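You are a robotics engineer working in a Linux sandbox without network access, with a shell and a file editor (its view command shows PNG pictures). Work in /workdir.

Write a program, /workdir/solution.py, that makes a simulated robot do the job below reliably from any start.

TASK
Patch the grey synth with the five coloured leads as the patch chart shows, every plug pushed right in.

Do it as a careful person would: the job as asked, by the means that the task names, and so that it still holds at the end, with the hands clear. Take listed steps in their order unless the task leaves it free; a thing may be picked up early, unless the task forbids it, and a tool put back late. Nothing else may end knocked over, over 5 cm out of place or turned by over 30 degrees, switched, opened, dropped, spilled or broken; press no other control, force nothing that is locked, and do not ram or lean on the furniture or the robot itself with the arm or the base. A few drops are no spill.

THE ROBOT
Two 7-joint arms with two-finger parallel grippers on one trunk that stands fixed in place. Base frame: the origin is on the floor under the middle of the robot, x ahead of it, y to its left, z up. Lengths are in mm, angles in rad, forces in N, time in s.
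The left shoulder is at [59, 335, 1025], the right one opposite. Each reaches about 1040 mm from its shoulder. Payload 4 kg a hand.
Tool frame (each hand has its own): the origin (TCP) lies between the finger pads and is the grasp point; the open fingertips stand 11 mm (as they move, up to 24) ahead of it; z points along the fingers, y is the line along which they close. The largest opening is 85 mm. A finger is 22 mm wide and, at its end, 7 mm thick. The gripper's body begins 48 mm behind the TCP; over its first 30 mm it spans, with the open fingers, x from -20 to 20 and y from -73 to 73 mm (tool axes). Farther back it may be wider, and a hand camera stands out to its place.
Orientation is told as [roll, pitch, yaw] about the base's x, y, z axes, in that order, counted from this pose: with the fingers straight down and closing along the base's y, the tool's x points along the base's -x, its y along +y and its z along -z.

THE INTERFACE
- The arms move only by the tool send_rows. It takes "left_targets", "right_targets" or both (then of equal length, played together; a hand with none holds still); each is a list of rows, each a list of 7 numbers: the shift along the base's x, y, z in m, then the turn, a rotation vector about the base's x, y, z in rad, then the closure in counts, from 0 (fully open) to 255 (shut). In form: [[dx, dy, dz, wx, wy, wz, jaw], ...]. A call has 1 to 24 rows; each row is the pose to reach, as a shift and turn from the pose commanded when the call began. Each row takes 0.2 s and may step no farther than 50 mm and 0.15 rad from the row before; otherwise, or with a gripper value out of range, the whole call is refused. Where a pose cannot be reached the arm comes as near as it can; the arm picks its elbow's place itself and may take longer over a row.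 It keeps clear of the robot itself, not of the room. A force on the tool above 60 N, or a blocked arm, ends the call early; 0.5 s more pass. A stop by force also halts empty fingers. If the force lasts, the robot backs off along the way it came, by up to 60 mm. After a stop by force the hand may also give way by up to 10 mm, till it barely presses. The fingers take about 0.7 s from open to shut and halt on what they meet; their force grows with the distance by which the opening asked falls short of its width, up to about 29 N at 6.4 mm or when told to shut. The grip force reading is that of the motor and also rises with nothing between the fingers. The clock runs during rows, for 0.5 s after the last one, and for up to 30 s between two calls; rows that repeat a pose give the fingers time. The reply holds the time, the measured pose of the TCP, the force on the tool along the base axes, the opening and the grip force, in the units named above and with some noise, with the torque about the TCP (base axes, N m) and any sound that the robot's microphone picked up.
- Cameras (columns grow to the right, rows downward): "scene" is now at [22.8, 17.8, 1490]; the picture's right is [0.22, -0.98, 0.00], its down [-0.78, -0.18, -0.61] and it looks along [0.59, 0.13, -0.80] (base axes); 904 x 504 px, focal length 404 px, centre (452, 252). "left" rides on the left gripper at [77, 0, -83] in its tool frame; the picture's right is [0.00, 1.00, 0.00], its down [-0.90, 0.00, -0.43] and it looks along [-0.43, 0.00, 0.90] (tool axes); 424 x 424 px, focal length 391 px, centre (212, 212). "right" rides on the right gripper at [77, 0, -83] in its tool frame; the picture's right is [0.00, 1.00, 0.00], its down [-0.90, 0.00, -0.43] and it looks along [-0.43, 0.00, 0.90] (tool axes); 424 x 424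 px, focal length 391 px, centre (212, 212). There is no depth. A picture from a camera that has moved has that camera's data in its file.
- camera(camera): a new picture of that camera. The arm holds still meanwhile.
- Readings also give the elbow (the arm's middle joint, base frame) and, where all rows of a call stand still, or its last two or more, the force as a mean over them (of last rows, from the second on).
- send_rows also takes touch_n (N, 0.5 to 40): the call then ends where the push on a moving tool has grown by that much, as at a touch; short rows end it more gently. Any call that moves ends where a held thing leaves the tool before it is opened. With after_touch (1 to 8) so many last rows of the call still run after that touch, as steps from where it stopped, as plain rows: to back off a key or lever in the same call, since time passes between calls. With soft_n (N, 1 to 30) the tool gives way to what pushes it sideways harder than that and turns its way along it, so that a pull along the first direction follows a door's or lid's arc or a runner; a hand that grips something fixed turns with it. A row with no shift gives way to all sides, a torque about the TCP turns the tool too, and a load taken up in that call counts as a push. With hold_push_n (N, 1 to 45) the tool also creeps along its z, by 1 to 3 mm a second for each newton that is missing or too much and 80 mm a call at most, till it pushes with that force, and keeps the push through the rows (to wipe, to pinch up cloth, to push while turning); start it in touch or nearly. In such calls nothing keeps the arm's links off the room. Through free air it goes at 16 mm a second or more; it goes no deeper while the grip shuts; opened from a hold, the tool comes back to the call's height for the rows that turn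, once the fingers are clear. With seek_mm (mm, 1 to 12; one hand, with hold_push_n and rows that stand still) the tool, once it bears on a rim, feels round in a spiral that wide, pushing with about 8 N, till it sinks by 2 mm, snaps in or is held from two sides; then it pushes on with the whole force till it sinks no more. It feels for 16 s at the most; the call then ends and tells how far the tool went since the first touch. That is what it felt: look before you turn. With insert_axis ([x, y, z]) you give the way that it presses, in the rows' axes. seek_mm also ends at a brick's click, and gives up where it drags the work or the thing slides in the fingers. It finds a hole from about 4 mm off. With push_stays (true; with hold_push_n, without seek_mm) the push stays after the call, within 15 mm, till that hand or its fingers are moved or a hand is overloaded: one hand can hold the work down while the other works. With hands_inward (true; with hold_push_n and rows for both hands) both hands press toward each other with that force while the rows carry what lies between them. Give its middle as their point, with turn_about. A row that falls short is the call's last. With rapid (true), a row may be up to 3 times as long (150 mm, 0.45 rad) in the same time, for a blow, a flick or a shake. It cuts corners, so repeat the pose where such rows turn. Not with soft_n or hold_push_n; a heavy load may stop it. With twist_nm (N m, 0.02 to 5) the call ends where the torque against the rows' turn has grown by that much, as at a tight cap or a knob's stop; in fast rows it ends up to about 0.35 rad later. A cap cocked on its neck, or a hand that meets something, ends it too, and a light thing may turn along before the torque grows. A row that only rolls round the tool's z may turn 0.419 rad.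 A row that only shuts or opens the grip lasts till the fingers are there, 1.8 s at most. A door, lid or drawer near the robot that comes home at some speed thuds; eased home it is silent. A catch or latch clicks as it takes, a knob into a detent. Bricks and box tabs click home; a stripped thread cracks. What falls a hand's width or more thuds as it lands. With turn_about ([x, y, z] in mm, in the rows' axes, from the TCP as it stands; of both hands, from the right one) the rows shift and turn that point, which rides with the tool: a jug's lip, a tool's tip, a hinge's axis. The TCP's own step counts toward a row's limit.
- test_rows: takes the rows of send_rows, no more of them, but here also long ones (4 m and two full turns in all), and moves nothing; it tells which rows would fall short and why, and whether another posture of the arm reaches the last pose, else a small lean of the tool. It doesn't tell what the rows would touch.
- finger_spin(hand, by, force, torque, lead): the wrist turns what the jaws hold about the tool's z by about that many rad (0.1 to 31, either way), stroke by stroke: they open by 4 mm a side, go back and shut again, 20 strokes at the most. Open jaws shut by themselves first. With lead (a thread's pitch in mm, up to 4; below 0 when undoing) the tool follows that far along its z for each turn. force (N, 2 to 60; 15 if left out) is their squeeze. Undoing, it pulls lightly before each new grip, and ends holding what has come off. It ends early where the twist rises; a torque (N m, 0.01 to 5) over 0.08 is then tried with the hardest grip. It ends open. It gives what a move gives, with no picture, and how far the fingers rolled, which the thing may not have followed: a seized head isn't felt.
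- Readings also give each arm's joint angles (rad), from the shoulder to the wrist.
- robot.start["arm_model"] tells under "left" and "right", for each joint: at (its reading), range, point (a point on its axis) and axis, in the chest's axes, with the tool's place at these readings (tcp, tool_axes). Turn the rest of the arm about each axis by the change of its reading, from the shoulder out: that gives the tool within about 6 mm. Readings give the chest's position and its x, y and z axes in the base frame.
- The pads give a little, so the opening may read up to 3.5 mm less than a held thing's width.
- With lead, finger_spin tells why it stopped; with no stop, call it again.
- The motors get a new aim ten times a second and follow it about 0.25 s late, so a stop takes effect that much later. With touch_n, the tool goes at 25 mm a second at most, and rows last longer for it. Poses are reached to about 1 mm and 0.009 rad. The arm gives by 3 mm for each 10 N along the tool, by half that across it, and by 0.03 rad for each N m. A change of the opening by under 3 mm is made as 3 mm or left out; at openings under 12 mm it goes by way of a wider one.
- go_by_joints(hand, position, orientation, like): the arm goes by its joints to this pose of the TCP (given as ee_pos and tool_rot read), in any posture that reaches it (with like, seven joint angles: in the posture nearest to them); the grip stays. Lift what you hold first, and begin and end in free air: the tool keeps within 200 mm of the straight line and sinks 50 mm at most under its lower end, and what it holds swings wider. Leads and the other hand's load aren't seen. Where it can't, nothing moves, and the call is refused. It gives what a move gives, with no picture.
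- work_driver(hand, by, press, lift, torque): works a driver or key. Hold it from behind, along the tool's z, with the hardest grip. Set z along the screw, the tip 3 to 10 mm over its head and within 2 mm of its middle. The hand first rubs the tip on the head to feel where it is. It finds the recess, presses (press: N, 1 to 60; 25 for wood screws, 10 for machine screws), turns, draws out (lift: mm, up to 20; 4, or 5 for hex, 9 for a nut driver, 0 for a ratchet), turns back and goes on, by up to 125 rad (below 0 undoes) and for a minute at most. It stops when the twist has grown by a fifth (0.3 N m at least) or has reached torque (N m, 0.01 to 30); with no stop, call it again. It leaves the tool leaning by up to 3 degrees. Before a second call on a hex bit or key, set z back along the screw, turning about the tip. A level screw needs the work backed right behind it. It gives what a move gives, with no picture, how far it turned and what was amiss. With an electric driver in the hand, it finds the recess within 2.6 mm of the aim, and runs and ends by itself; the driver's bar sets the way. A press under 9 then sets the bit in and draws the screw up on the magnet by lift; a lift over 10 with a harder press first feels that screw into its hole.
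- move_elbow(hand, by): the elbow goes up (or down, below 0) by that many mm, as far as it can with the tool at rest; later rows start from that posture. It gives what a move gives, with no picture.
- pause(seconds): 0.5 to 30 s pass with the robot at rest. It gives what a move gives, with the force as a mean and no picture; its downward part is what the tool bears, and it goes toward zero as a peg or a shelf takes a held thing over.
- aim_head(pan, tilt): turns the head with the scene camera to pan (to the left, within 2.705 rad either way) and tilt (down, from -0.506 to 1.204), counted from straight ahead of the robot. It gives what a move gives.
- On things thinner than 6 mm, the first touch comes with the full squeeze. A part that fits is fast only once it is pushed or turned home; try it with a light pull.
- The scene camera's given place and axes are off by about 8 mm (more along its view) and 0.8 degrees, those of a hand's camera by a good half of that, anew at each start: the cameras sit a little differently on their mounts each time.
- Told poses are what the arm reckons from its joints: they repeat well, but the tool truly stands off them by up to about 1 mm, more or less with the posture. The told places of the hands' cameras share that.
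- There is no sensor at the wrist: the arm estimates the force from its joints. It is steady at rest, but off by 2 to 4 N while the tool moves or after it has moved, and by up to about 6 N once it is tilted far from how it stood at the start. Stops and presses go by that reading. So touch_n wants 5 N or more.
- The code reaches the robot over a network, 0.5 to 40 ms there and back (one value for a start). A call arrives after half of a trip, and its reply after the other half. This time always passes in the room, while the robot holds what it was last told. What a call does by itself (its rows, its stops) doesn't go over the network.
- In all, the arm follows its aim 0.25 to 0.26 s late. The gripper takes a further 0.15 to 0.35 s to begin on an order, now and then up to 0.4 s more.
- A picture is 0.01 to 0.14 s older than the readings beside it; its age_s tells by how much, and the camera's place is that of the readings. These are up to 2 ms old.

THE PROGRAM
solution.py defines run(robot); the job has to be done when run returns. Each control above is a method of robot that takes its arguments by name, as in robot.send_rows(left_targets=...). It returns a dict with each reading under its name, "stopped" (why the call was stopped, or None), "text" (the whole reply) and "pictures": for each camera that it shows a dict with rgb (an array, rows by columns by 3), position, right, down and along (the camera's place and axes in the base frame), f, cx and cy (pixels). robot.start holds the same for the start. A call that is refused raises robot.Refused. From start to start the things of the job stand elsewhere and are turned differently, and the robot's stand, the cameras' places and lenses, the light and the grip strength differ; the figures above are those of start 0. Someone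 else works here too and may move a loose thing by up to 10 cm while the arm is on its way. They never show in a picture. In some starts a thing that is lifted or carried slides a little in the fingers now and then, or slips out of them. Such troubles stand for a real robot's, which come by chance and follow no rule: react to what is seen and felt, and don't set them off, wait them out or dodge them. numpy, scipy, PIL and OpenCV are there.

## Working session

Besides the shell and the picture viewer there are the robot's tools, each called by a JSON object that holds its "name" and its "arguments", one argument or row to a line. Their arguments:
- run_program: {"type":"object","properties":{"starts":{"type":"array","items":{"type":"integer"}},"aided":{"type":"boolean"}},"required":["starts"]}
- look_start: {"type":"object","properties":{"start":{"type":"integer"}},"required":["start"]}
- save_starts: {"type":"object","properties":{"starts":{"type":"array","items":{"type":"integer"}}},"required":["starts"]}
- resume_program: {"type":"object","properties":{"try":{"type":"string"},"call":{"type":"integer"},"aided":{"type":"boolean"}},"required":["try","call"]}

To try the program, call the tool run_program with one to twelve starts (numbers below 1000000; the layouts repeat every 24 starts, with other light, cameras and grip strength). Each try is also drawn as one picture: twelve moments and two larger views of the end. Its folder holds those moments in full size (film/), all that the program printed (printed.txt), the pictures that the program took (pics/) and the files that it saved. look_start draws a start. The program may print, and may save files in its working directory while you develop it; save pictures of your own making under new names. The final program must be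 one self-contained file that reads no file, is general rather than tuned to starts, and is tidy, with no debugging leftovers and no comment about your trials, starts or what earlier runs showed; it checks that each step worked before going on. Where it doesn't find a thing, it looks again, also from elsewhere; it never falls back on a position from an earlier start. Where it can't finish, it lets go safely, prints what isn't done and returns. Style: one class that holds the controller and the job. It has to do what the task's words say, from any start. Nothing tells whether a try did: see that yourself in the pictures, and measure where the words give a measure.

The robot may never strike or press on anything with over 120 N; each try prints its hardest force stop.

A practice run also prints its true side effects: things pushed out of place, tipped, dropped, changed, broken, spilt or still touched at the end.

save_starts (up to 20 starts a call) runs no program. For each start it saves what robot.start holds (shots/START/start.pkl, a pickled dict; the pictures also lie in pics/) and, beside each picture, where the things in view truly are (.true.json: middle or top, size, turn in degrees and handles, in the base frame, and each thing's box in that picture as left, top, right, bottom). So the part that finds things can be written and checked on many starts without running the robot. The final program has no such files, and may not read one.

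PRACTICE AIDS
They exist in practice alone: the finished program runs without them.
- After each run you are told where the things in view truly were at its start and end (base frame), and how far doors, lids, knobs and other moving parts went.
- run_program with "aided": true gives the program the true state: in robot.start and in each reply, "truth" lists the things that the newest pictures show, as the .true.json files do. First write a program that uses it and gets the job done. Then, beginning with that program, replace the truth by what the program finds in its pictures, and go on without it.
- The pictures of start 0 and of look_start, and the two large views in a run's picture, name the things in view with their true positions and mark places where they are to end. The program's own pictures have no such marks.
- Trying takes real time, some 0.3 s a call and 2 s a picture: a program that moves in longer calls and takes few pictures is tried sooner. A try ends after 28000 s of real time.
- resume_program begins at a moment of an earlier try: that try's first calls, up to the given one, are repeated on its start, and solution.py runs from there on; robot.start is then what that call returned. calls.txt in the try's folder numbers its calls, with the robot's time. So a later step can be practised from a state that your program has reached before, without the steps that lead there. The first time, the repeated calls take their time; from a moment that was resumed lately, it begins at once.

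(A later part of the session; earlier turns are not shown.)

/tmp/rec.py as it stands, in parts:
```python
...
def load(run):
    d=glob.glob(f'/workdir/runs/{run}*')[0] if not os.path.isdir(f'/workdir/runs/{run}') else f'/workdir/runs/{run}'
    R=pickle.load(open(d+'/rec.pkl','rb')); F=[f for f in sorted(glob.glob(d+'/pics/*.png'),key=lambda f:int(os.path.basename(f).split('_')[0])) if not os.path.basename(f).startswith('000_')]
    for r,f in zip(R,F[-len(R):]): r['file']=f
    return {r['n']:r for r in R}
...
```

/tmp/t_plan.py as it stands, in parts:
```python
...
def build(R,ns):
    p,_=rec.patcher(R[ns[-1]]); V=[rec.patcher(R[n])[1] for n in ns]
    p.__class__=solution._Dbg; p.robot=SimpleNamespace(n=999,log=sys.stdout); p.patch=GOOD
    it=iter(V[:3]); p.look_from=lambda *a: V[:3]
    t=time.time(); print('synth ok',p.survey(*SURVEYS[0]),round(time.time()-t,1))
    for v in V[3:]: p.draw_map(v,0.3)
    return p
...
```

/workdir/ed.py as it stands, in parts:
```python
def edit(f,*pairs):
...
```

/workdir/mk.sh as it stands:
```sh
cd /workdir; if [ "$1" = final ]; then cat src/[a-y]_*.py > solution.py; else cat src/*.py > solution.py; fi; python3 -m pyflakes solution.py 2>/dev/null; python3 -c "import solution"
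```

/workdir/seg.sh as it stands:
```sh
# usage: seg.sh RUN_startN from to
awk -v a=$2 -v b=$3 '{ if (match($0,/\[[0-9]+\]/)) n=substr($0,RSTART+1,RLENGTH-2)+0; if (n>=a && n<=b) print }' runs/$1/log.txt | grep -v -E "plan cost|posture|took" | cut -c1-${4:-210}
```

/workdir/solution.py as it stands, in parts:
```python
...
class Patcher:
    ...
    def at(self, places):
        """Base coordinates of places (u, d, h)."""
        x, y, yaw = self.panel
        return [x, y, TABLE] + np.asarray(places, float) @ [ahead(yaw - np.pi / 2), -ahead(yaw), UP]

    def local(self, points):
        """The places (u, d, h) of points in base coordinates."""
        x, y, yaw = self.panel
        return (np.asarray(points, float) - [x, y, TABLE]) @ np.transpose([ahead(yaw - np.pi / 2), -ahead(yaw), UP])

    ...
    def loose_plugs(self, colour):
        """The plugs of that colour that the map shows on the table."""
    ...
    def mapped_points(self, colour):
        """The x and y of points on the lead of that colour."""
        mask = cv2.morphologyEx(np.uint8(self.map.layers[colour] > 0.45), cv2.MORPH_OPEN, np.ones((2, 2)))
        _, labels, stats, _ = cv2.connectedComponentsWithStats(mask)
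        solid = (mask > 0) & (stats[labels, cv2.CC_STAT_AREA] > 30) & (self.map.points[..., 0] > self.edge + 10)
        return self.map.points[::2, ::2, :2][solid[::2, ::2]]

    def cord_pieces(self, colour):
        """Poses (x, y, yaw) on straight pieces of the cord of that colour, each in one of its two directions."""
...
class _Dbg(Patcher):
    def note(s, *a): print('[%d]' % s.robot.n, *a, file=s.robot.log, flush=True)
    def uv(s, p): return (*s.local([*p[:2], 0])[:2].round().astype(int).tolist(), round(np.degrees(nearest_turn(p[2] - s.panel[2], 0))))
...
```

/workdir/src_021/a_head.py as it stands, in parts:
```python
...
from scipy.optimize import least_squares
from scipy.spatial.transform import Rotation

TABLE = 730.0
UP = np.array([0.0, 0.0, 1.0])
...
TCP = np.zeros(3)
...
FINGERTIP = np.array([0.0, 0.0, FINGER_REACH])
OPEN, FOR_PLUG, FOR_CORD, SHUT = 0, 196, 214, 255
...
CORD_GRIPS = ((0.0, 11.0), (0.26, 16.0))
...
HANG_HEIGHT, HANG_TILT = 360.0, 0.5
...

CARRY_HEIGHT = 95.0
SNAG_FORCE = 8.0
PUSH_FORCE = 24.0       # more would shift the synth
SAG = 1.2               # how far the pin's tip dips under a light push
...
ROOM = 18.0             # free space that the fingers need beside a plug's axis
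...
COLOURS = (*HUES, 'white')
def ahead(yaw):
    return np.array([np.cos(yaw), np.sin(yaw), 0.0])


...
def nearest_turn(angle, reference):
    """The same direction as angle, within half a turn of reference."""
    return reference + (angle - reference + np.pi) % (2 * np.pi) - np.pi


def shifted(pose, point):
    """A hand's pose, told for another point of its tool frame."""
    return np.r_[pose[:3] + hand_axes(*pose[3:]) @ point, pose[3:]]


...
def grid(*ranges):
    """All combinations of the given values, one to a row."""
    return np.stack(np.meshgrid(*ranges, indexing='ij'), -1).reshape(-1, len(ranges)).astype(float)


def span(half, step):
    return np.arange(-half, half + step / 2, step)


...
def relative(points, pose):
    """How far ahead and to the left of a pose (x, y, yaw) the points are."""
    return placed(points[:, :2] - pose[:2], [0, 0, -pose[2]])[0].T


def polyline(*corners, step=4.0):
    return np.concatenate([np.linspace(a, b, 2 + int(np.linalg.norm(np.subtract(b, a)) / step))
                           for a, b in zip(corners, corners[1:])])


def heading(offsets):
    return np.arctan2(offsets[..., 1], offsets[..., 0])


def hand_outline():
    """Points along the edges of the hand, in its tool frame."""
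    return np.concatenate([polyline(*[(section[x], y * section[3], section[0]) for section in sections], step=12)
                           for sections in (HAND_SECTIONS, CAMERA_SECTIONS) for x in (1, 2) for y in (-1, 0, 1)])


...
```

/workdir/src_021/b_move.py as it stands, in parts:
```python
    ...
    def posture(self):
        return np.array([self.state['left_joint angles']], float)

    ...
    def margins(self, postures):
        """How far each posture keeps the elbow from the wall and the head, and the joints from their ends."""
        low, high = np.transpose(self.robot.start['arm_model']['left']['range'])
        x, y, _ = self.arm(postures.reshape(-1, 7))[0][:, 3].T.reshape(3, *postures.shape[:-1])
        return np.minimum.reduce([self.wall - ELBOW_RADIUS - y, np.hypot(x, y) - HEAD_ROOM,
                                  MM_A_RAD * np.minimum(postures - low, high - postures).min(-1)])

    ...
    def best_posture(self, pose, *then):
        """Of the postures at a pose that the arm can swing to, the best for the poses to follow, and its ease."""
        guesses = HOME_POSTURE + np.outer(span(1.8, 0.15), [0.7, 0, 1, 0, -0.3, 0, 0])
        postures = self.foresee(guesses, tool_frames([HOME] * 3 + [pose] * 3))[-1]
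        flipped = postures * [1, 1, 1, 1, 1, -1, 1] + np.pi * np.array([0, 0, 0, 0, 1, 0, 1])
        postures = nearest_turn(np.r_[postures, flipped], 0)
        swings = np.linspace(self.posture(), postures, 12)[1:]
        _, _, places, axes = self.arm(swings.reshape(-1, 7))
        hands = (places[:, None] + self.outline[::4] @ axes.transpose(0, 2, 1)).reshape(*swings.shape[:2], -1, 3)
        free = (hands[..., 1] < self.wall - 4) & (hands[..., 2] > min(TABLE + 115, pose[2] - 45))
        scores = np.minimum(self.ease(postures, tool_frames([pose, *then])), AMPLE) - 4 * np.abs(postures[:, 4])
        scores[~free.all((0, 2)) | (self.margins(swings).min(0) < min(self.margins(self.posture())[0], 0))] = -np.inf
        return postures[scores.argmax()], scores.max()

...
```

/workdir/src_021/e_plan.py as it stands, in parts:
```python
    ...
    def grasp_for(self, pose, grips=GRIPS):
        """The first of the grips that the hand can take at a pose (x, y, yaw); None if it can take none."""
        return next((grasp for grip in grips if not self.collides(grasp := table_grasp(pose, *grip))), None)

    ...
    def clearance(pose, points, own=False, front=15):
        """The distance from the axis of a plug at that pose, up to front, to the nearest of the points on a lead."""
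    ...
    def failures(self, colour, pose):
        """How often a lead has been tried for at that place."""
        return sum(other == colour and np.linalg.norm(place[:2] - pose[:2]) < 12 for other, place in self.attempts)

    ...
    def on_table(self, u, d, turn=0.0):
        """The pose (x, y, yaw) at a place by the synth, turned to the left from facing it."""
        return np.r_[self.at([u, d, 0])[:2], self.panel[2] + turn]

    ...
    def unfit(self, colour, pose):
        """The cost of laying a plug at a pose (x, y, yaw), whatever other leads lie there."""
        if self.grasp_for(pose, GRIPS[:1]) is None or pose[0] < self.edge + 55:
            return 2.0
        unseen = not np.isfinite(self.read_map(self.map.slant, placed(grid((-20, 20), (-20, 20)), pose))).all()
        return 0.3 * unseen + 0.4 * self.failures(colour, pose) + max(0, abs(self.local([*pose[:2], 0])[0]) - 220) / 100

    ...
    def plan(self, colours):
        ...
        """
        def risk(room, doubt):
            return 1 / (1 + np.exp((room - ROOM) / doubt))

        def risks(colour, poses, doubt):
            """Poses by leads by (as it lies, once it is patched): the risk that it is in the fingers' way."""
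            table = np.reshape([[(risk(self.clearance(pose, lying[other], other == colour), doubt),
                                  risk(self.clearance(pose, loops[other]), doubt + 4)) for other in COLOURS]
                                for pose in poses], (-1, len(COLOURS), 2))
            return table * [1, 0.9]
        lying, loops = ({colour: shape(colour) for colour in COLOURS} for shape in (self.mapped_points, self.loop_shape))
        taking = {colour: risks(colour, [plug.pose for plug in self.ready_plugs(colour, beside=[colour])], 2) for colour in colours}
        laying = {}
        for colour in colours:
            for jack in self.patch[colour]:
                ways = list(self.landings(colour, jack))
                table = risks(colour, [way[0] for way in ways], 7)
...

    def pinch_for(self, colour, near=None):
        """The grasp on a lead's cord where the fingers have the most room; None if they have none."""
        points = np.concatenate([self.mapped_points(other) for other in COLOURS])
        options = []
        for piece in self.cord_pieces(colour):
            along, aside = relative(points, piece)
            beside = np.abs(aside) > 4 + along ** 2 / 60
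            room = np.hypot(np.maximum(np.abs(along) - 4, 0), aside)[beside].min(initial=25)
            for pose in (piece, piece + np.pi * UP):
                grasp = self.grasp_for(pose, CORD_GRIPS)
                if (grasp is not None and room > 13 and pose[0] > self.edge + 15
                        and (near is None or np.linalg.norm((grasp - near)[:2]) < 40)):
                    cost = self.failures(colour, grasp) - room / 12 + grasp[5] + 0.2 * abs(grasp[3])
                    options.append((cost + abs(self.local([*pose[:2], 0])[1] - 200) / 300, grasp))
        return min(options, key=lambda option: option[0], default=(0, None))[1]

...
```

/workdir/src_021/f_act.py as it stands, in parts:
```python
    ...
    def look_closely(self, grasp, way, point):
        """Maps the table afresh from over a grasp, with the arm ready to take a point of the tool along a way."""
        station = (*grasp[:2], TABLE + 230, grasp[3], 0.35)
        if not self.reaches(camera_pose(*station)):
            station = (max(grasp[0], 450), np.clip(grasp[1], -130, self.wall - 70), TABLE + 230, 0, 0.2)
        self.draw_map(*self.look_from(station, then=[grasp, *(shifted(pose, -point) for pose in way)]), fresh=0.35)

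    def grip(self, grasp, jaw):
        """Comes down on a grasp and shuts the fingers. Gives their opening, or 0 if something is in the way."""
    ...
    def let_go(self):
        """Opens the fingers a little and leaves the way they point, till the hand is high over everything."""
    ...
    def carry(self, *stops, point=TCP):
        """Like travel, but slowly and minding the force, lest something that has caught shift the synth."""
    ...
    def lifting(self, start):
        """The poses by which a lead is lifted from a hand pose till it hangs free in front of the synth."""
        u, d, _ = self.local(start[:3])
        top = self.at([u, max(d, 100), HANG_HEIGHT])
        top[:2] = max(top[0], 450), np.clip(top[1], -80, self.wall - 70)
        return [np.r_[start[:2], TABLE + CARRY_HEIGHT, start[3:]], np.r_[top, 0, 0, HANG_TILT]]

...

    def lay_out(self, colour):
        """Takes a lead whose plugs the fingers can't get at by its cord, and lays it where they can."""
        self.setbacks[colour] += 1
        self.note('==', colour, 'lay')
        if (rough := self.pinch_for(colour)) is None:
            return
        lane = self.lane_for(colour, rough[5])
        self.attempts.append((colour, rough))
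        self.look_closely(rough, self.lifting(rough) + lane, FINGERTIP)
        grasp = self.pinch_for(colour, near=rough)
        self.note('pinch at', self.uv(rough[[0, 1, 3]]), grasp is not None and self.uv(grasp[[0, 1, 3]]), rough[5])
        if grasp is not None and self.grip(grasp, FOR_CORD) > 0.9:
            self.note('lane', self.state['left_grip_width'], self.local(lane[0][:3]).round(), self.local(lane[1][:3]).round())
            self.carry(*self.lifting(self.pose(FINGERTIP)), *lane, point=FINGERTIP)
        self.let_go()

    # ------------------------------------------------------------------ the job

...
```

```bash
cd /workdir && cat runs/022_start26/log.txt | cut -c1-160; python3 - <<'EOF'
import cv2,glob,numpy as np
F=sorted(glob.glob('runs/022_start26/pics/*left.png'))[-6:]; S=sorted(glob.glob('runs/022_start26/pics/*scene.png'))[-6:]
print(F,S)
a=np.hstack([cv2.resize(cv2.imread(f),(300,300)) for f in F[-5:]]); b=np.hstack([cv2.resize(cv2.imread(f)[130:430,300:600],(300,300)) for f in S[-5:]])
cv2.imwrite('v/a.png',np.vstack([a,b]))
EOF
```

```text
[3] h 32 2.5 [-0.8 -1.6 -2. ] [array([-12., 117.,   7.]), array([ 15., 134.,   6.])]
[6] h 64 2.5 [ 0.1 -2.1 -0.2] [array([-19., 126.,  11.]), array([ 16., 134.,   6.])]
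[9] h 95 2.1 [-0.4 -1.3 -0.9] [array([-30., 138.,  21.]), array([ 15., 134.,   6.])]
[12] h 119 1.5 [-0.8 -1.1 -0.5] [array([-48., 155.,  25.]), array([ -2., 141.,   9.])]
[15] h 143 1.1 [-0.8 -1.6 -1.8] [array([-65., 172.,  39.]), array([-14., 151.,  13.])]
[18] h 167 0.8 [-0.4 -0.8 -1.1] [array([-67., 174.,  62.]), array([-28., 160.,  19.])]
[18] end 465.6 real 21 elbow -239 6
['runs/022_start26/pics/270_left.png', 'runs/022_start26/pics/273_left.png', 'runs/022_start26/pics/276_left.png', 'runs/022_start26/pics/279_left.png', 'runs/022_start26/pics/282_left.png', 'runs/022_start26/pics/285_left.png'] ['runs/022_start26/pics/269_scene.png', 'runs/022_start26/pics/272_scene.png', 'runs/022_start26/pics/275_scene.png', 'runs/022_start26/pics/278_scene.png', 'runs/022_start26/pics/281_scene.png', 'runs/022_start26/pics/284_scene.png']
```

View /workdir/v/a.png

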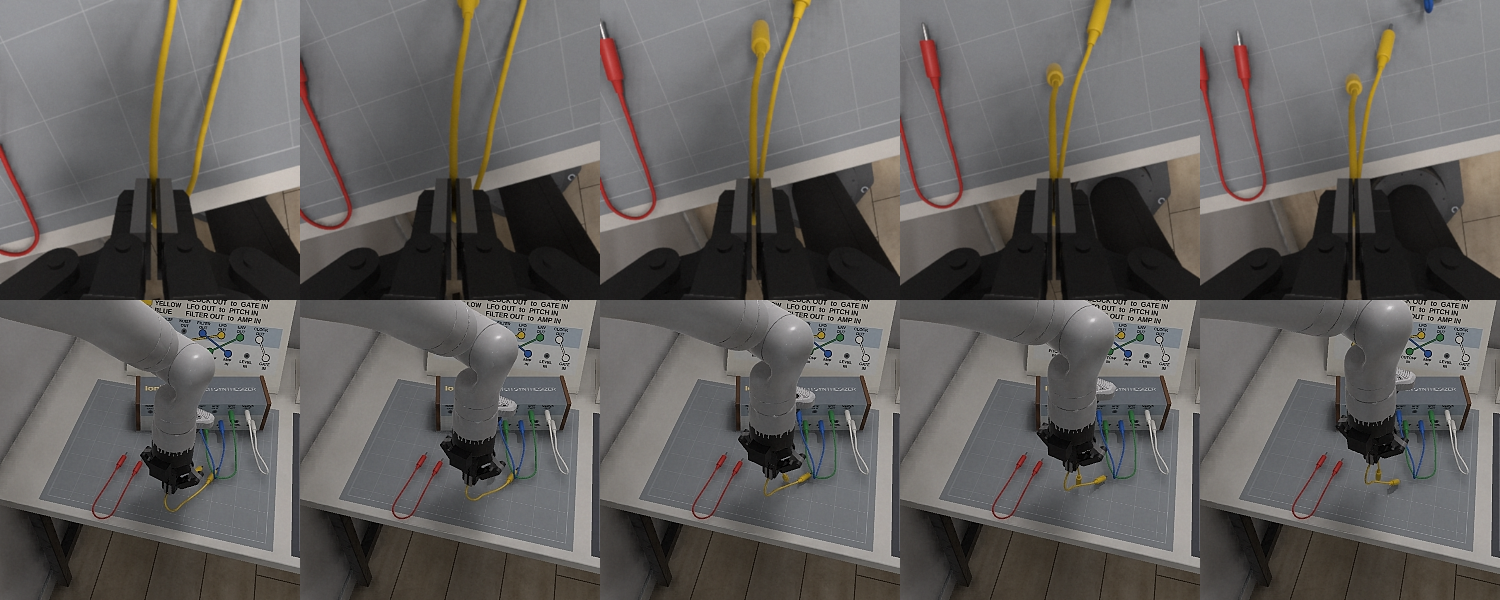

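```bash
cd /workdir && sh mk.sh && cat > lays.py <<'EOF'
import glob,re,cv2,numpy as np,sys
def events(runs):
    for r in runs:
        for f in sorted(glob.glob(f'runs/{r}_start*/log.txt')):
            prev=None; L=open(f).read().splitlines()
            for i,l in enumerate(L):
                m=re.match(r'\[(\d+)\] == (\w+) lay( \[\])?$',l)
                if m and i+1<len(L) and any('pinch at' in x for x in L[i+1:i+4]) and prev!=m[2]: yield f.split('/')[1],int(m[1]),m[2]
                m=re.match(r'\[(\d+)\] == (\w+) (\w+)',l)
                if m: prev=m[2] if m[3]=='lay' else None
if __name__=='__main__':
    ims=[]
    for run,n,c in events(sys.argv[1:]):
        im=cv2.imread(f'runs/{run}/map{n:03d}.png')[210:560,230:680].copy()
        cv2.putText(im,f'{run[:3]}_{run[9:]}:{n} {c}',(3,340),0,0.6,(255,255,0),1); im[-1]=im[:,-1]=128; ims.append(cv2.resize(im,None,fx=0.7,fy=0.7,interpolation=cv2.INTER_AREA))
    c=5; ims+=[ims[0]*0]*(-len(ims)%c)
    cv2.imwrite('v/a.png',np.vstack([np.hstack(ims[i:i+c]) for i in range(0,len(ims),c)])); print(len(ims))
EOF
python3 lays.py 020 021
```

```text
30
```

View /workdir/v/a.png

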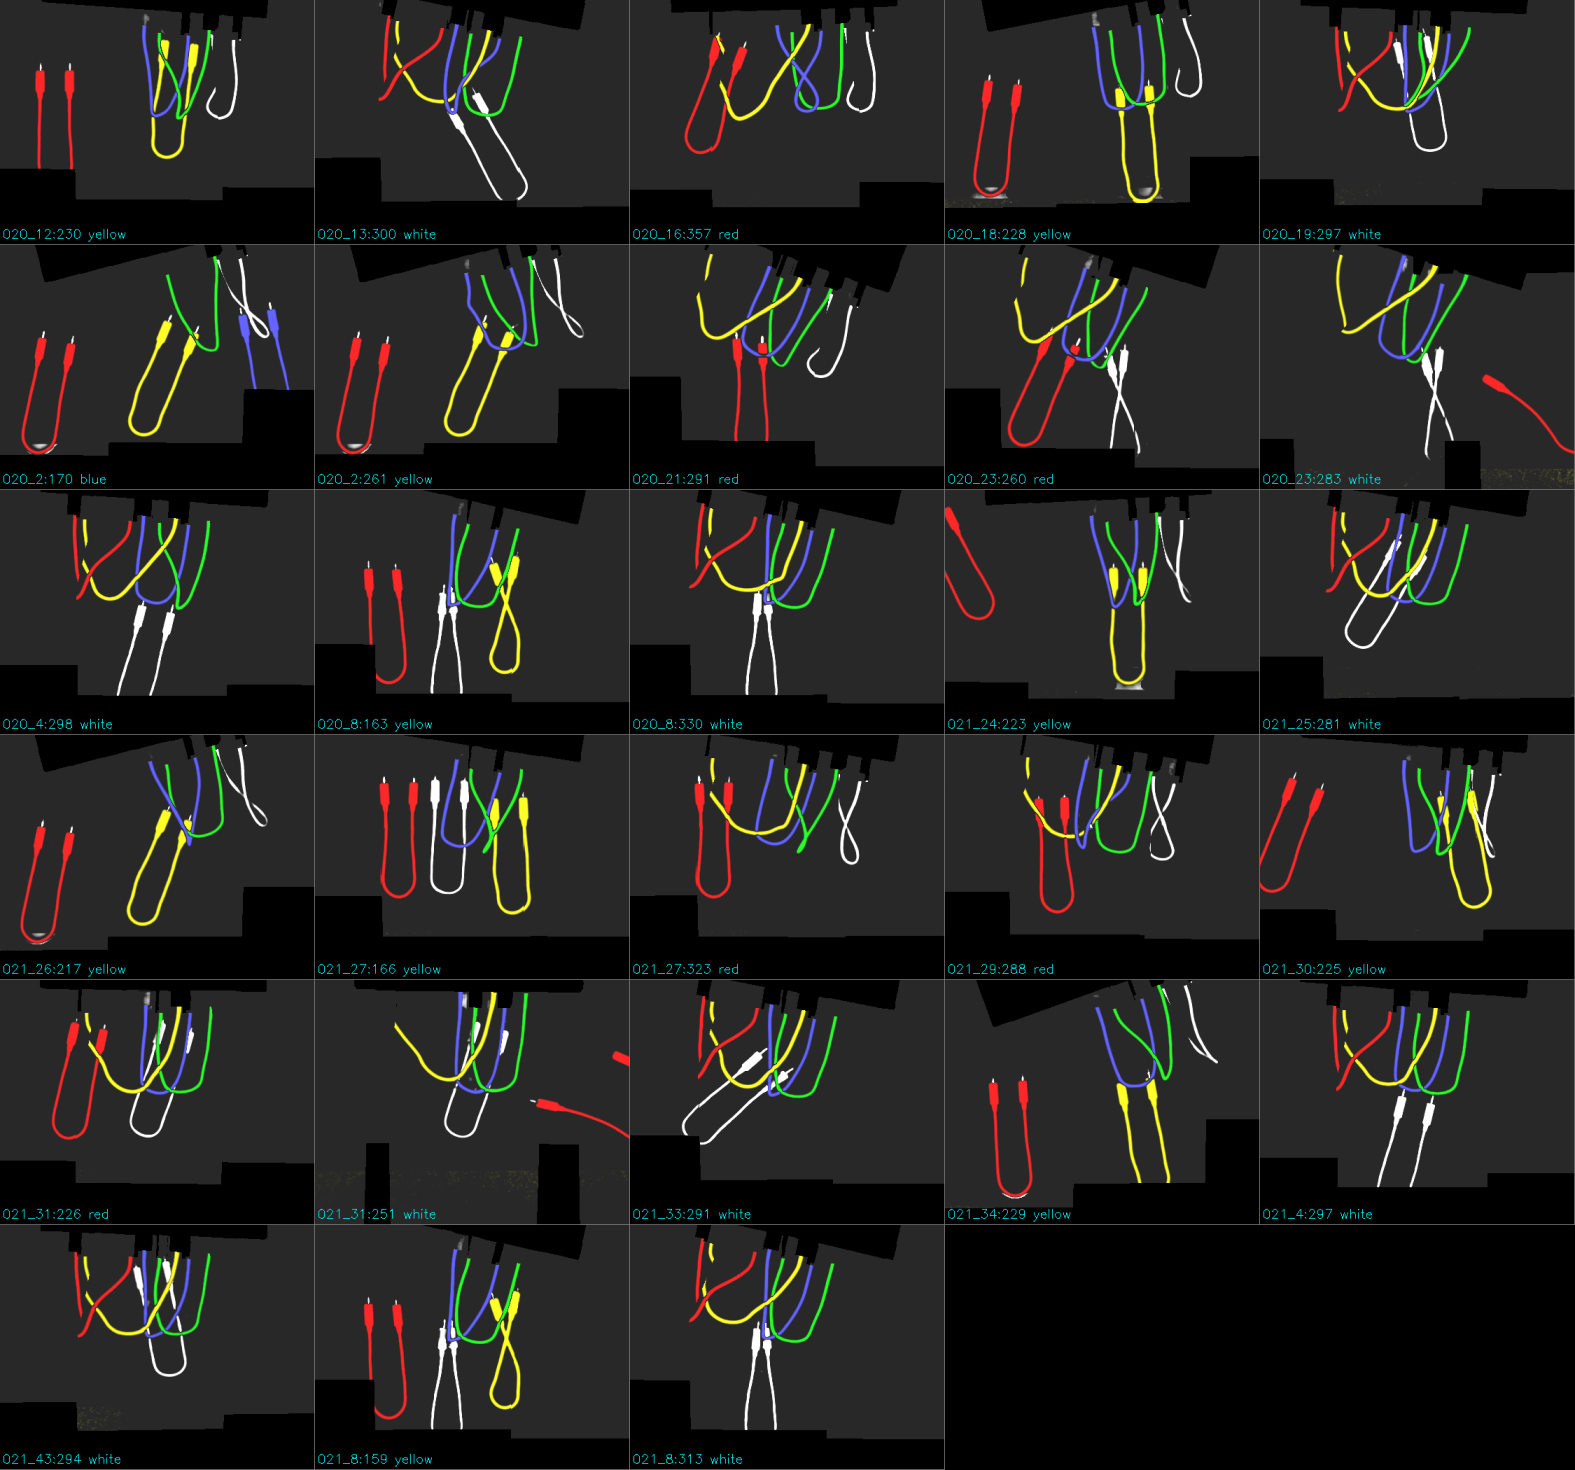

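```bash
cd /workdir && python3 - <<'EOF'
import glob,re,numpy as np
np.set_printoptions(precision=2,suppress=True,linewidth=200)
P=[]
for f in sorted(glob.glob('runs/02[01]_start*/log.txt')):
    L=open(f).read().splitlines()
    for i,l in enumerate(L):
        m=re.search(r'posture (-?\d+) -> (-?\d+) \[(.*)\]',l)
        if m and int(m[2])>=int(m[1]):
            q=np.array(m[3].split(),float); P.append(q)
            off=i+1<len(L) and 'JOINTS OFF' in L[i+1]
            if off or abs(q[0])>1.7 or abs(q[2])>1.9 or q[1]<0.0 and abs(q[0])>1.2: print(f[5:16],l[:6],m[1],m[2],q,L[i+1].split(']',2)[2] if off else '')
P=np.array(P); print(len(P)); print(np.percentile(P,[0,2,10,50,90,98,100],axis=0))
EOF
grep -n "posture" runs/021_start4/log.txt | head -5; grep -n "posture" runs/020_start4/log.txt | head -5; grep -c MISPRED runs/021*/log.txt | tr '\n' ' '
```

```text
020_start12 [5]    43 57 [-1.   -0.02 -0.93  1.63 -0.02  1.52  0.08]  [ 0.22 -0.    0.22  0.01 -0.   -0.   -0.01]
020_start13 [3]    43 57 [-1.   -0.02 -0.93  1.63 -0.01  1.52  0.07]  [ 0.31 -0.    0.29  0.01  0.01 -0.   -0.02]
020_start16 [5]    44 56 [-1.   -0.02 -0.93  1.63 -0.01  1.52  0.07]  [ 0.26 -0.    0.26  0.01  0.   -0.01 -0.01]
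020_start17 [5]    43 56 [-1.   -0.02 -0.93  1.63 -0.01  1.52  0.07]  [ 0.28 -0.01  0.27  0.01  0.   -0.   -0.01]
020_start18 [5]    43 56 [-1.   -0.02 -0.93  1.63 -0.01  1.52  0.07]  [ 0.22 -0.01  0.22  0.01 -0.   -0.   -0.  ]
020_start19 [3]    43 57 [-1.   -0.02 -0.93  1.63 -0.02  1.52  0.08]  [ 0.24 -0.    0.23  0.01  0.   -0.   -0.01]
020_start2/ [5]    43 56 [-1.   -0.02 -0.93  1.63 -0.01  1.52  0.07]  [ 0.24 -0.    0.24  0.   -0.   -0.   -0.01]
020_start20 [3]    43 56 [-1.   -0.02 -0.93  1.63 -0.01  1.52  0.07]  [ 0.29 -0.01  0.29  0.01 -0.   -0.   -0.01]
020_start21 [5]    44 57 [-1.   -0.02 -0.93  1.63 -0.01  1.52  0.08]  [ 0.31 -0.    0.29  0.01  0.   -0.   -0.02]
020_start23 [3]    43 56 [-1.   -0.02 -0.93  1.63 -0.01  1.52  0.07]  [ 0.3  -0.    0.29  0.    0.    0.   -0.01]
020_start4/ [3]    44 56 [-1.   -0.02 -0.93  1.63 -0.01  1.52  0.07]  [ 0.19 -0.    0.19  0.    0.   -0.   -0.01]
020_start8/ [3]    43 57 [-1.   -0.02 -0.93  1.63 -0.02  1.52  0.07]  [ 0.23 -0.01  0.23  0.01 -0.   -0.   -0.  ]
020_start8/ [421]  -25 65 [ 1.79  0.14  1.48  2.18  0.06  0.46 -0.4 ] 
021_start25 [3]    43 57 [-1.   -0.02 -0.93  1.63 -0.02  1.52  0.07]  [ 0.25 -0.    0.24  0.01 -0.   -0.    0.  ]
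021_start26 [3]    43 56 [-1.   -0.02 -0.93  1.63 -0.01  1.52  0.07]  [ 0.22  0.    0.21  0.    0.   -0.   -0.01]
021_start27 [5]    43 57 [-1.   -0.02 -0.93  1.63 -0.02  1.52  0.07]  [ 0.26 -0.01  0.26  0.01 -0.   -0.   -0.01]
021_start27 [189]  46 61 [-1.28 -0.02 -1.05  2.22 -0.3   0.44  0.47]  [ 0.36  0.    0.34  0.01  0.01 -0.01 -0.02]
021_start27 [343]  46 62 [ 0.48  0.   -0.36  2.2   0.64  0.67 -1.3 ]  [ 0.16 -0.    0.16 -0.   -0.01  0.    0.01]
021_start29 [3]    43 56 [-1.   -0.02 -0.93  1.63 -0.01  1.52  0.07]  [ 0.24 -0.01  0.23  0.01 -0.   -0.   -0.  ]
021_start30 [3]    43 57 [-1.   -0.02 -0.93  1.63 -0.01  1.52  0.07]  [ 0.27 -0.01  0.26  0.01 -0.   -0.   -0.01]
021_start30 [248]  35 52 [-1.32 -0.09 -0.86  2.26 -0.58  0.53  0.89] 
021_start30 [326]  10 52 [-1.32 -0.09 -0.86  2.26 -0.58  0.54  0.9 ] 
021_start30 [329]  -57 62 [-0.13  0.   -0.97  2.21  0.64  0.67 -1.3 ]  [-0.18  0.01 -0.19 -0.    0.02  0.   -0.02]
021_start31 [3]    43 57 [-1.   -0.02 -0.93  1.63 -0.01  1.52  0.07]  [ 0.27 -0.    0.27  0.   -0.   -0.   -0.01]
021_start33 [3]    43 57 [-1.   -0.02 -0.93  1.63 -0.02  1.52  0.07]  [ 0.19 -0.    0.19  0.   -0.   -0.   -0.  ]
021_start34 [3]    43 56 [-1.   -0.02 -0.93  1.63 -0.01  1.52  0.07]  [ 0.33 -0.01  0.32  0.01 -0.   -0.01 -0.01]
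021_start4/ [3]    44 56 [-1.   -0.02 -0.93  1.63 -0.01  1.52  0.07]  [ 0.19 -0.    0.19  0.    0.   -0.   -0.01]
021_start4/ [10]   46 62 [ 2.89  0.39  2.91  2.44 -0.81  0.43  0.76]  [-1.16 -0.67 -1.72 -0.19 -0.5  -0.99 -0.13]
021_start43 [316]  -17 62 [ 1.4   0.01  0.42  2.2   0.65  0.74 -1.43]  [-0.55  0.02 -0.56 -0.02  0.01  0.01 -0.01]
021_start8/ [3]    43 57 [-1.   -0.02 -0.93  1.63 -0.02  1.52  0.07]  [ 0.33 -0.    0.31  0.    0.01  0.   -0.02]
520
[[-1.52 -0.2  -1.16  0.57 -2.   -0.98 -2.86]
 [-1.   -0.13 -0.93  1.08 -1.4  -0.79 -2.37]
 [-0.37  0.06 -0.7   1.44 -0.77 -0.65 -1.44]
 [ 0.41  0.51 -0.01  1.81 -0.01  0.61 -0.14]
 [ 1.02  0.75  0.51  2.28  0.64  1.08  0.83]
 [ 1.15  0.94  0.85  2.4   1.15  1.52  1.55]
 [ 2.89  1.17  2.91  2.47  2.85  1.75  2.58]]
1:[3]    posture 44 -> 56 [-1.   -0.02 -0.93  1.63 -0.01  1.52  0.07]
3:[7]    posture 46 -> 53 [ 0.26  0.29 -0.36  2.24 -1.32 -0.42  1.01]
4:[10]    posture 46 -> 62 [ 2.89  0.39  2.91  2.44 -0.81  0.43  0.76]
9:[13]    posture -81 -> 56 [ 0.03  0.68 -0.26  2.25  0.18 -0.52  0.17]
12:[18]    posture -43 -> 27 [ 1.15  0.77  0.63  2.11 -0.35 -0.26 -0.4 ]
1:[3]    posture 44 -> 56 [-1.   -0.02 -0.93  1.63 -0.01  1.52  0.07]
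3:[7]    posture 46 -> 53 [ 0.26  0.29 -0.36  2.24 -1.32 -0.42  1.01]
4:[10]    posture 46 -> 45 [ 0.05  0.7  -0.4   2.29 -0.64 -0.72  0.46]
5:[12]    posture 6 -> 56 [ 0.04  0.68 -0.25  2.25  0.18 -0.52  0.16]
7:[17]    posture -44 -> 27 [ 1.15  0.77  0.63  2.11 -0.35 -0.26 -0.4 ]
runs/021_start24/log.txt:0 runs/021_start25/log.txt:0 runs/021_start26/log.txt:2 runs/021_start27/log.txt:0 runs/021_start29/log.txt:2 runs/021_start30/log.txt:8 runs/021_start31/log.txt:1 runs/021_start33/log.txt:1 runs/021_start34/log.txt:3 runs/021_start4/log.txt:2 runs/021_start43/log.txt:1 runs/021_start8/log.txt:5 
```

```bash
cd /workdir && grep -h "\] end" runs/021*/log.txt; grep MISPRED runs/021*/log.txt | sed -e 's/runs.021_//' -e 's/.log.txt//' -e 's/  */ /g' | cut -c1-150; W=200 sh seg.sh 021_start30 240 335 | grep -v -E "push|pull" | cut -c1-170; grep -n "elbow" runs/021_start30/log.txt | cut -c1-120
```

```text
[386] end 806.0 real 721 elbow -135 10
[379] end 792.9 real 702 elbow -129 10
[482] end 816.4 real 653 elbow -130 6
[422] end 912.1 real 791 elbow -96 10
[381] end 820.9 real 698 elbow -105 10
[457] end 960.3 real 854 elbow -104 10
[425] end 892.7 real 755 elbow -105 10
[386] end 816.6 real 696 elbow -84 10
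[392] end 818.7 real 723 elbow -86 10
[393] end 827.5 real 702 elbow -123 10
[396] end 837.4 real 746 elbow -83 10
[405] end 874.0 real 765 elbow -136 10
start26:[8] MISPREDICTED [ 0.52 0.65 -0.64 1.71 1.33 1.18 -2.09] [ 0.86 0.56 -0.1 1.73 1.1 0.91 -1.97]
start26:[20] MISPREDICTED [ 0.17 0.2 -0.18 1.98 0.42 0.5 -0.66] [-0.18 0.24 -0.6 1.98 0.64 0.56 -0.85]
start29:[23] MISPREDICTED [ 0.6 0.57 -0.3 1.43 -2.44 -0.91 1.94] [ 0.41 0.63 -0.63 1.42 -2.22 -1.02 1.81]
start29:[309] MISPREDICTED [-0.1 0.2 0.05 1.98 -0.19 0.46 0.3 ] [-0.39 0.22 -0.29 1.97 0. 0.45 0.12]
start30:[23] MISPREDICTED [ 0.58 0.16 -0.06 2.03 0.57 0.6 -1.06] [ 0.92 0.16 0.32 2.04 0.45 0.56 -0.94]
start30:[130] MISPREDICTED [ 0.07 0.11 0.06 2.09 -0. 0.42 -0.01] [-0.21 0.12 -0.26 2.08 0.11 0.42 -0.11]
start30:[162] MISPREDICTED [ 0.21 0.11 0.22 2.1 -0.05 0.42 0.04] [-0.06 0.12 -0.09 2.09 0.07 0.42 -0.09]
start30:[194] MISPREDICTED [ 0.23 0.11 0.23 2.09 -0.06 0.42 0.04] [-0.11 0.12 -0.14 2.08 0.06 0.43 -0.07]
start30:[224] MISPREDICTED [ 0.08 0.11 0.08 2.09 -0.01 0.42 -0.01] [-0.22 0.12 -0.26 2.08 0.1 0.42 -0.1 ]
start30:[226] MISPREDICTED [ 0.84 0.48 -0.17 2.04 0.71 0.66 -1.89] [ 1.17 0.47 0.27 2.05 0.4 0.56 -1.59]
start30:[366] MISPREDICTED [ 0.23 0.11 0.23 2.1 -0.05 0.42 0.04] [-0.06 0.11 -0.09 2.09 0.06 0.42 -0.07]
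start30:[436] MISPREDICTED [ 0.19 0.56 -0.46 1.43 -2.71 -1. 2.46] [ 0.01 0.64 -0.79 1.42 -2.48 -1.09 2.29]
start31:[250] MISPREDICTED [-0.05 -0.03 0.18 2.24 -0.26 0.44 0.44] [ 0.59 -0.07 0.79 2.25 -0.14 0.43 0.32]
start33:[317] MISPREDICTED [ 0.96 1.09 0.14 0.71 0.2 1.46 -1.94] [ 1.09 1.12 0.56 0.72 -0.16 1.46 -1.78]
start34:[8] MISPREDICTED [ 0.41 0.59 -0.66 1.84 1.28 1.21 -2.21] [ 0.72 0.5 -0.2 1.85 1.12 1. -2.11]
start34:[230] MISPREDICTED [ 0.29 0.49 -0.57 2.13 1.03 0.65 -1.85] [ 0.56 0.43 -0.21 2.14 0.84 0.52 -1.67]
start34:[392] MISPREDICTED [-0.2 0.43 -0.74 1.56 -2.75 -1.14 2.52] [-0.39 0.57 -1.12 1.56 -2.5 -1.24 2.31]
start4:[17] MISPREDICTED [ 1.02 0.77 0.42 1.96 -1.88 -0.46 0.76] [ 1.44 1.1 1.18 1.97 -0.95 0.3 -0.36]
start4:[321] MISPREDICTED [-0.31 0.04 -0.17 2.17 -0.16 0.42 0.27] [-0.75 0.06 -0.63 2.16 -0.08 0.42 0.2 ]
start43:[290] MISPREDICTED [ 1.17 0.18 0.51 2.03 0.43 0.59 -1.01] [ 1.43 0.21 0.82 2.03 0.29 0.57 -0.87]
start8:[17] MISPREDICTED [ 0.94 0.77 0.48 2.01 -1.55 -0.33 0.58] [ 1.22 0.93 0.93 2.02 -1.05 0.02 -0.04]
start8:[181] MISPREDICTED [-0.15 0.21 0.17 1.96 -0.4 0.5 0.62] [-0.59 0.24 -0.35 1.95 -0.12 0.47 0.36]
start8:[183] MISPREDICTED [ 0.93 1.02 0.15 0.87 0.2 1.38 -1.97] [ 1.07 1.05 0.54 0.88 -0.13 1.38 -1.8 ]
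start8:[336] MISPREDICTED [-0.33 0.22 -0.04 1.95 -0.29 0.49 0.52] [-0.72 0.26 -0.52 1.94 0.01 0.47 0.24]
start8:[338] MISPREDICTED [ 0.85 0.79 0.01 1.38 0.36 1.13 -2.1 ] [ 1.1 0.82 0.48 1.39 -0.01 1.09 -1.83]
[251] loose R(-169, 76, -18) R(-129, 89, -18) Y(152, 153, 75) Y(238, 111, 82)
[251] == yellow 7 (238, 111, 82) room 59 landing [ 90. 105. 360.]
[254] close [((152, 153, 75), 0.96, 24), ((238, 111, 83), 1.0, 60)] 1
[259] down [-0.82  0.23  0.06 -0.    0.   -0.  ] [-0.3 -0.7  1.6]
[261] shut 12.1
[269]    follow 6 0.05 [-0.35  0.1   0.04]
[275]  probe 0.0 0.0 0.26 [ 4.37 -1.13 -0.83] [-4.2  0.4  2. ] roll 0.0
[287] loose R(-172, 77, -16) R(-132, 89, -16) Y(26, 167, -103)
[287] == yellow again 7 [ 29. 135. 360.]
   [297]  ['heard: pop']
[309]    follow 6 0.05 [ 0.27  0.38 -0.01]
[315]  probe 0.0 0.0 0.26 [ 0.31 -0.9  -0.68] [-10.8   1.1   4.4] roll 0.0
[320]  probe 0.0 2.0 0.26 [ 3.69 -1.01  0.42] [-4.4  0.  -3.3] roll 0.0
   [330] JOINTS OFF [-0.13  0.   -0.97  2.21  0.64  0.67 -1.3 ] [-0.18  0.01 -0.19 -0.    0.02  0.   -0.02]
[334] loose R(-169, 76, -18) R(-129, 88, -18) Y(-18, 203, -119)
[334] == yellow 4 (-18, 203, -119) room 61 landing None
179:[457] end 960.3 real 854 elbow -104 10
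```

```bash
cd /workdir && cat > /tmp/e.py <<'EOF'
from ed import edit
edit('a_head.py',
 ("CARRY_HEIGHT = 95.0\n", "CARRY_HEIGHT, TOW_HEIGHT = 95.0, 18.0\n"),
 ("def hand_outline():", '''def risk(room, doubt):
    """The chance that the fingers find too little room, where so much is expected."""
    return 1 / (1 + np.exp((room - ROOM) / doubt))


def towed(place, track):
    """The poses (x, y, yaw) of a thing that is drawn from a place by a string, whose other end follows a track."""
    length, poses = np.linalg.norm(place - track[0]), []
    for end in track:
        place = end + (place - end) * min(1, length / np.linalg.norm(place - end))
        poses.append([*place, heading(place - end)])
    return np.array(poses)


def hand_outline():'''),
)
edit('b_move.py',
 ("        postures = nearest_turn(np.r_[postures, flipped], 0)\n",
  "        postures = nearest_turn(np.r_[postures, flipped], 0)\n"),
 ("        free = (hands[..., 1] < self.wall - 4) & (hands[..., 2] > min(TABLE + 115, pose[2] - 45))\n",
  "        free = ((hands[..., 1] < self.wall - 4) & (hands[..., 2] > min(TABLE + 115, pose[2] - 45))).all((0, 2))\n"
  "        free &= self.margins(swings).min(0) >= min(self.margins(self.posture())[0], 0)\n"
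  "        free &= np.abs(postures[:, [0, 2]]).max(1) < np.pi / 2      # the elbow stays in front\n"),
 ("        scores[~free.all((0, 2)) | (self.margins(swings).min(0) < min(self.margins(self.posture())[0], 0))] = -np.inf\n",
  "        scores[~free] = -np.inf\n"),
)
edit('e_plan.py',
 ('''        def risk(room, doubt):
            return 1 / (1 + np.exp((room - ROOM) / doubt))

''', ''),
 (("    def pinch_for(", None), '''    def plug_behind(self, colour, place):
        """Where the plug lies that a pull at a place on a lead draws first; if none shows, the lead's far end."""
        points = self.mapped_points(colour)
        ends = [plug.pose[:2] for plug in self.loose_plugs(colour)]
        return min(ends, key=lambda end: np.linalg.norm(end - place),
                   default=points[np.linalg.norm(points - place, axis=1).argmax()])

    def pinch_for(self, colour, near=None):
        """The grasp on a lead's cord where the fingers have the most room; None if they have none."""
        points = np.concatenate([self.mapped_points(other) for other in COLOURS])
        ends = np.reshape([plug.pose[:2] for plug in self.loose_plugs(colour)], (-1, 2))
        options = []
        for piece in self.cord_pieces(colour):
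            along, aside = relative(points, piece)
            beside = np.abs(aside) > 4 + along ** 2 / 60
            room = np.hypot(np.maximum(np.abs(along) - 4, 0), aside)[beside].min(initial=25)
            leg = np.linalg.norm(ends - piece[:2], axis=1).min(initial=200)
            for pose in (piece, piece + np.pi * UP):
                grasp = self.grasp_for(pose, CORD_GRIPS)
                if (grasp is not None and room > 13 and leg > 40 and pose[0] > self.edge + 15
                        and (near is None or np.linalg.norm((grasp - near)[:2]) < 25)):
                    cost = self.failures(colour, grasp) - room / 12 + grasp[5] + 0.2 * abs(grasp[3]) + leg / 200
                    options.append((cost, grasp))
        return min(options, key=lambda option: option[0], default=(0, None))[1]

    def tow_for(self, colour, grasp):
        """The hand's poses that tow a pinched cord low over the table, till the plug behind it is likely to lie free."""
        others = np.concatenate([self.mapped_points(other) for other in COLOURS if other != colour])
        points, tree = np.r_[others, self.mapped_points(colour)], KDTree(others)
        pinch = shifted(grasp, FINGERTIP)[:2]
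        plug = self.plug_behind(colour, pinch)
        toward = (plug - pinch) / np.linalg.norm(plug - pinch)
        options = []
        for out, u, d in grid((20, 70, 120), span(330, 30), range(120, 301, 30)):
            corners = np.array([pinch, pinch - out * toward, self.on_table(u, d)[:2]])
            if corners[1, 0] < min(pinch[0] - 25, TOW_LIMIT) or corners[2, 0] < self.edge + 25:
                continue
            track = polyline(*corners, step=10)
            poses = towed(plug, track + 20 * toward)      # the cord is stiff where it leaves the fingers
            slack = np.linalg.norm(plug - track[0] - 20 * toward) - np.linalg.norm(poses[-1, :2] - track[-1] - 20 * toward)
            crossings = (tree.query(np.r_[track, poses[:, :2]])[0] < 8).sum()
            cost = self.unfit(colour, poses[-1]) + 2 * risk(self.clearance(poses[-1], points) - 10, 10)
            options.append((cost + slack / 20 + 0.02 * crossings + 0.01 * len(track) + max(0, abs(u) - 250) / 200, corners))
        for _, corners in sorted(options, key=lambda option: option[0]):
            way = [grasp + np.r_[corner - pinch, TOW_HEIGHT, 0, 0, 0] for corner in corners]
            if not any(map(self.collides, polyline(*way, step=40))):
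                return way
        return None
'''),
)
edit('a_head.py', ("SNAG_FORCE = 8.0\n", "TOW_LIMIT = 320.0       # the least x to which a cord is towed\nSNAG_FORCE = 8.0\n"),
 ("from scipy.spatial.transform", "from scipy.spatial import KDTree\nfrom scipy.spatial.transform"))
edit('f_act.py',
 ("        top = self.at([u, max(d, 100), HANG_HEIGHT])\n", "        top = self.at([u, np.clip(d, 100, 130), HANG_HEIGHT])\n"),
 (("    def lay_out(", "    # ------------------------------------------------------------------ the job"), '''    def lay_out(self, colour):
        """Tows a lead whose plugs the fingers can't get at by its cord, to where they can."""
        self.setbacks[colour] += 1
        self.note('==', colour, 'lay')
        if (rough := self.pinch_for(colour)) is None:
            return
        self.attempts.append((colour, rough))
        self.look_closely(rough, self.tow_for(colour, rough) or [], TCP)
        grasp = self.pinch_for(colour, near=rough)
        way = grasp is not None and self.tow_for(colour, grasp)
        self.note('pinch at', self.uv(rough[[0, 1, 3]]), grasp is not None and self.uv(grasp[[0, 1, 3]]), rough[5])
        if way and self.grip(grasp, FOR_CORD) > 0.9:
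            self.note('tow', self.state['left_grip_width'], *(self.local(p[:3])[:2].round() for p in way))
            self.carry(*way)
        self.let_go()

'''),
)
EOF
PYTHONPATH=/workdir python3 /tmp/e.py && sh mk.sh && cat > t_tow.py <<'EOF'
import lays,rec,t_plan,io,sys,time,solution,cv2
from solution import *
import multiprocessing as mp
def work(e):
    run,n,c=e
    R=rec.load(run); ns=[k for k in R if k<=n][-3:]
    o=sys.stdout; sys.stdout=io.StringIO(); p=t_plan.build(R,ns); sys.stdout=o
    t=time.time(); g=p.pinch_for(c); way=g is not None and p.tow_for(c,g)
    im=cv2.imread(f'runs/{run}/map{n:03d}.png'); H,W=im.shape[:2]
    px=lambda q:(int(W-1-(q[1]-p.map.corner[1])),int(H-1-(q[0]-p.map.corner[0])))
    cv2.line(im,px((p.edge,-400)),px((p.edge,700)),(90,90,160),1); cv2.line(im,px((0,p.wall)),px((999,p.wall)),(90,90,160),1)
    if way:
        pin=shifted(g,FINGERTIP)[:2]; plug=p.plug_behind(c,pin); tw=(plug-pin)/np.linalg.norm(plug-pin)
        C=[shifted(w,FINGERTIP)[:2] for w in way]; tr=polyline(*C,step=10); P=towed(plug,tr+20*tw)
        cv2.polylines(im,[np.int32([px(q) for q in C])],False,(255,255,0),1); cv2.polylines(im,[np.int32([px(q) for q in P])],False,(255,0,255),1)
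        cv2.circle(im,px(pin),6,(255,255,0),2); cv2.line(im,px(P[-1,:2]-17*ahead(P[-1,2])[:2]),px(P[-1,:2]+20*ahead(P[-1,2])[:2]),(255,0,255),9)
    im=im[210:600,130:780].copy(); cv2.putText(im,f'{run[:3]}_{run[9:]}:{n} {c} {time.time()-t:.1f}s',(3,380),0,0.7,(255,255,0),1); im[-1]=im[:,-1]=128
    return cv2.resize(im,None,fx=0.55,fy=0.55,interpolation=cv2.INTER_AREA)
if __name__=='__main__':
    with mp.Pool(2) as P: ims=P.map(work,list(lays.events(sys.argv[1:]))[:25])
    c=5; ims+=[ims[0]*0]*(-len(ims)%c)
    cv2.imwrite('v/a.png',np.vstack([np.hstack(ims[i:i+c]) for i in range(0,len(ims),c)]))
EOF
OMP_NUM_THREADS=1 python3 t_tow.py 021 020
```

```text
(no output)
```

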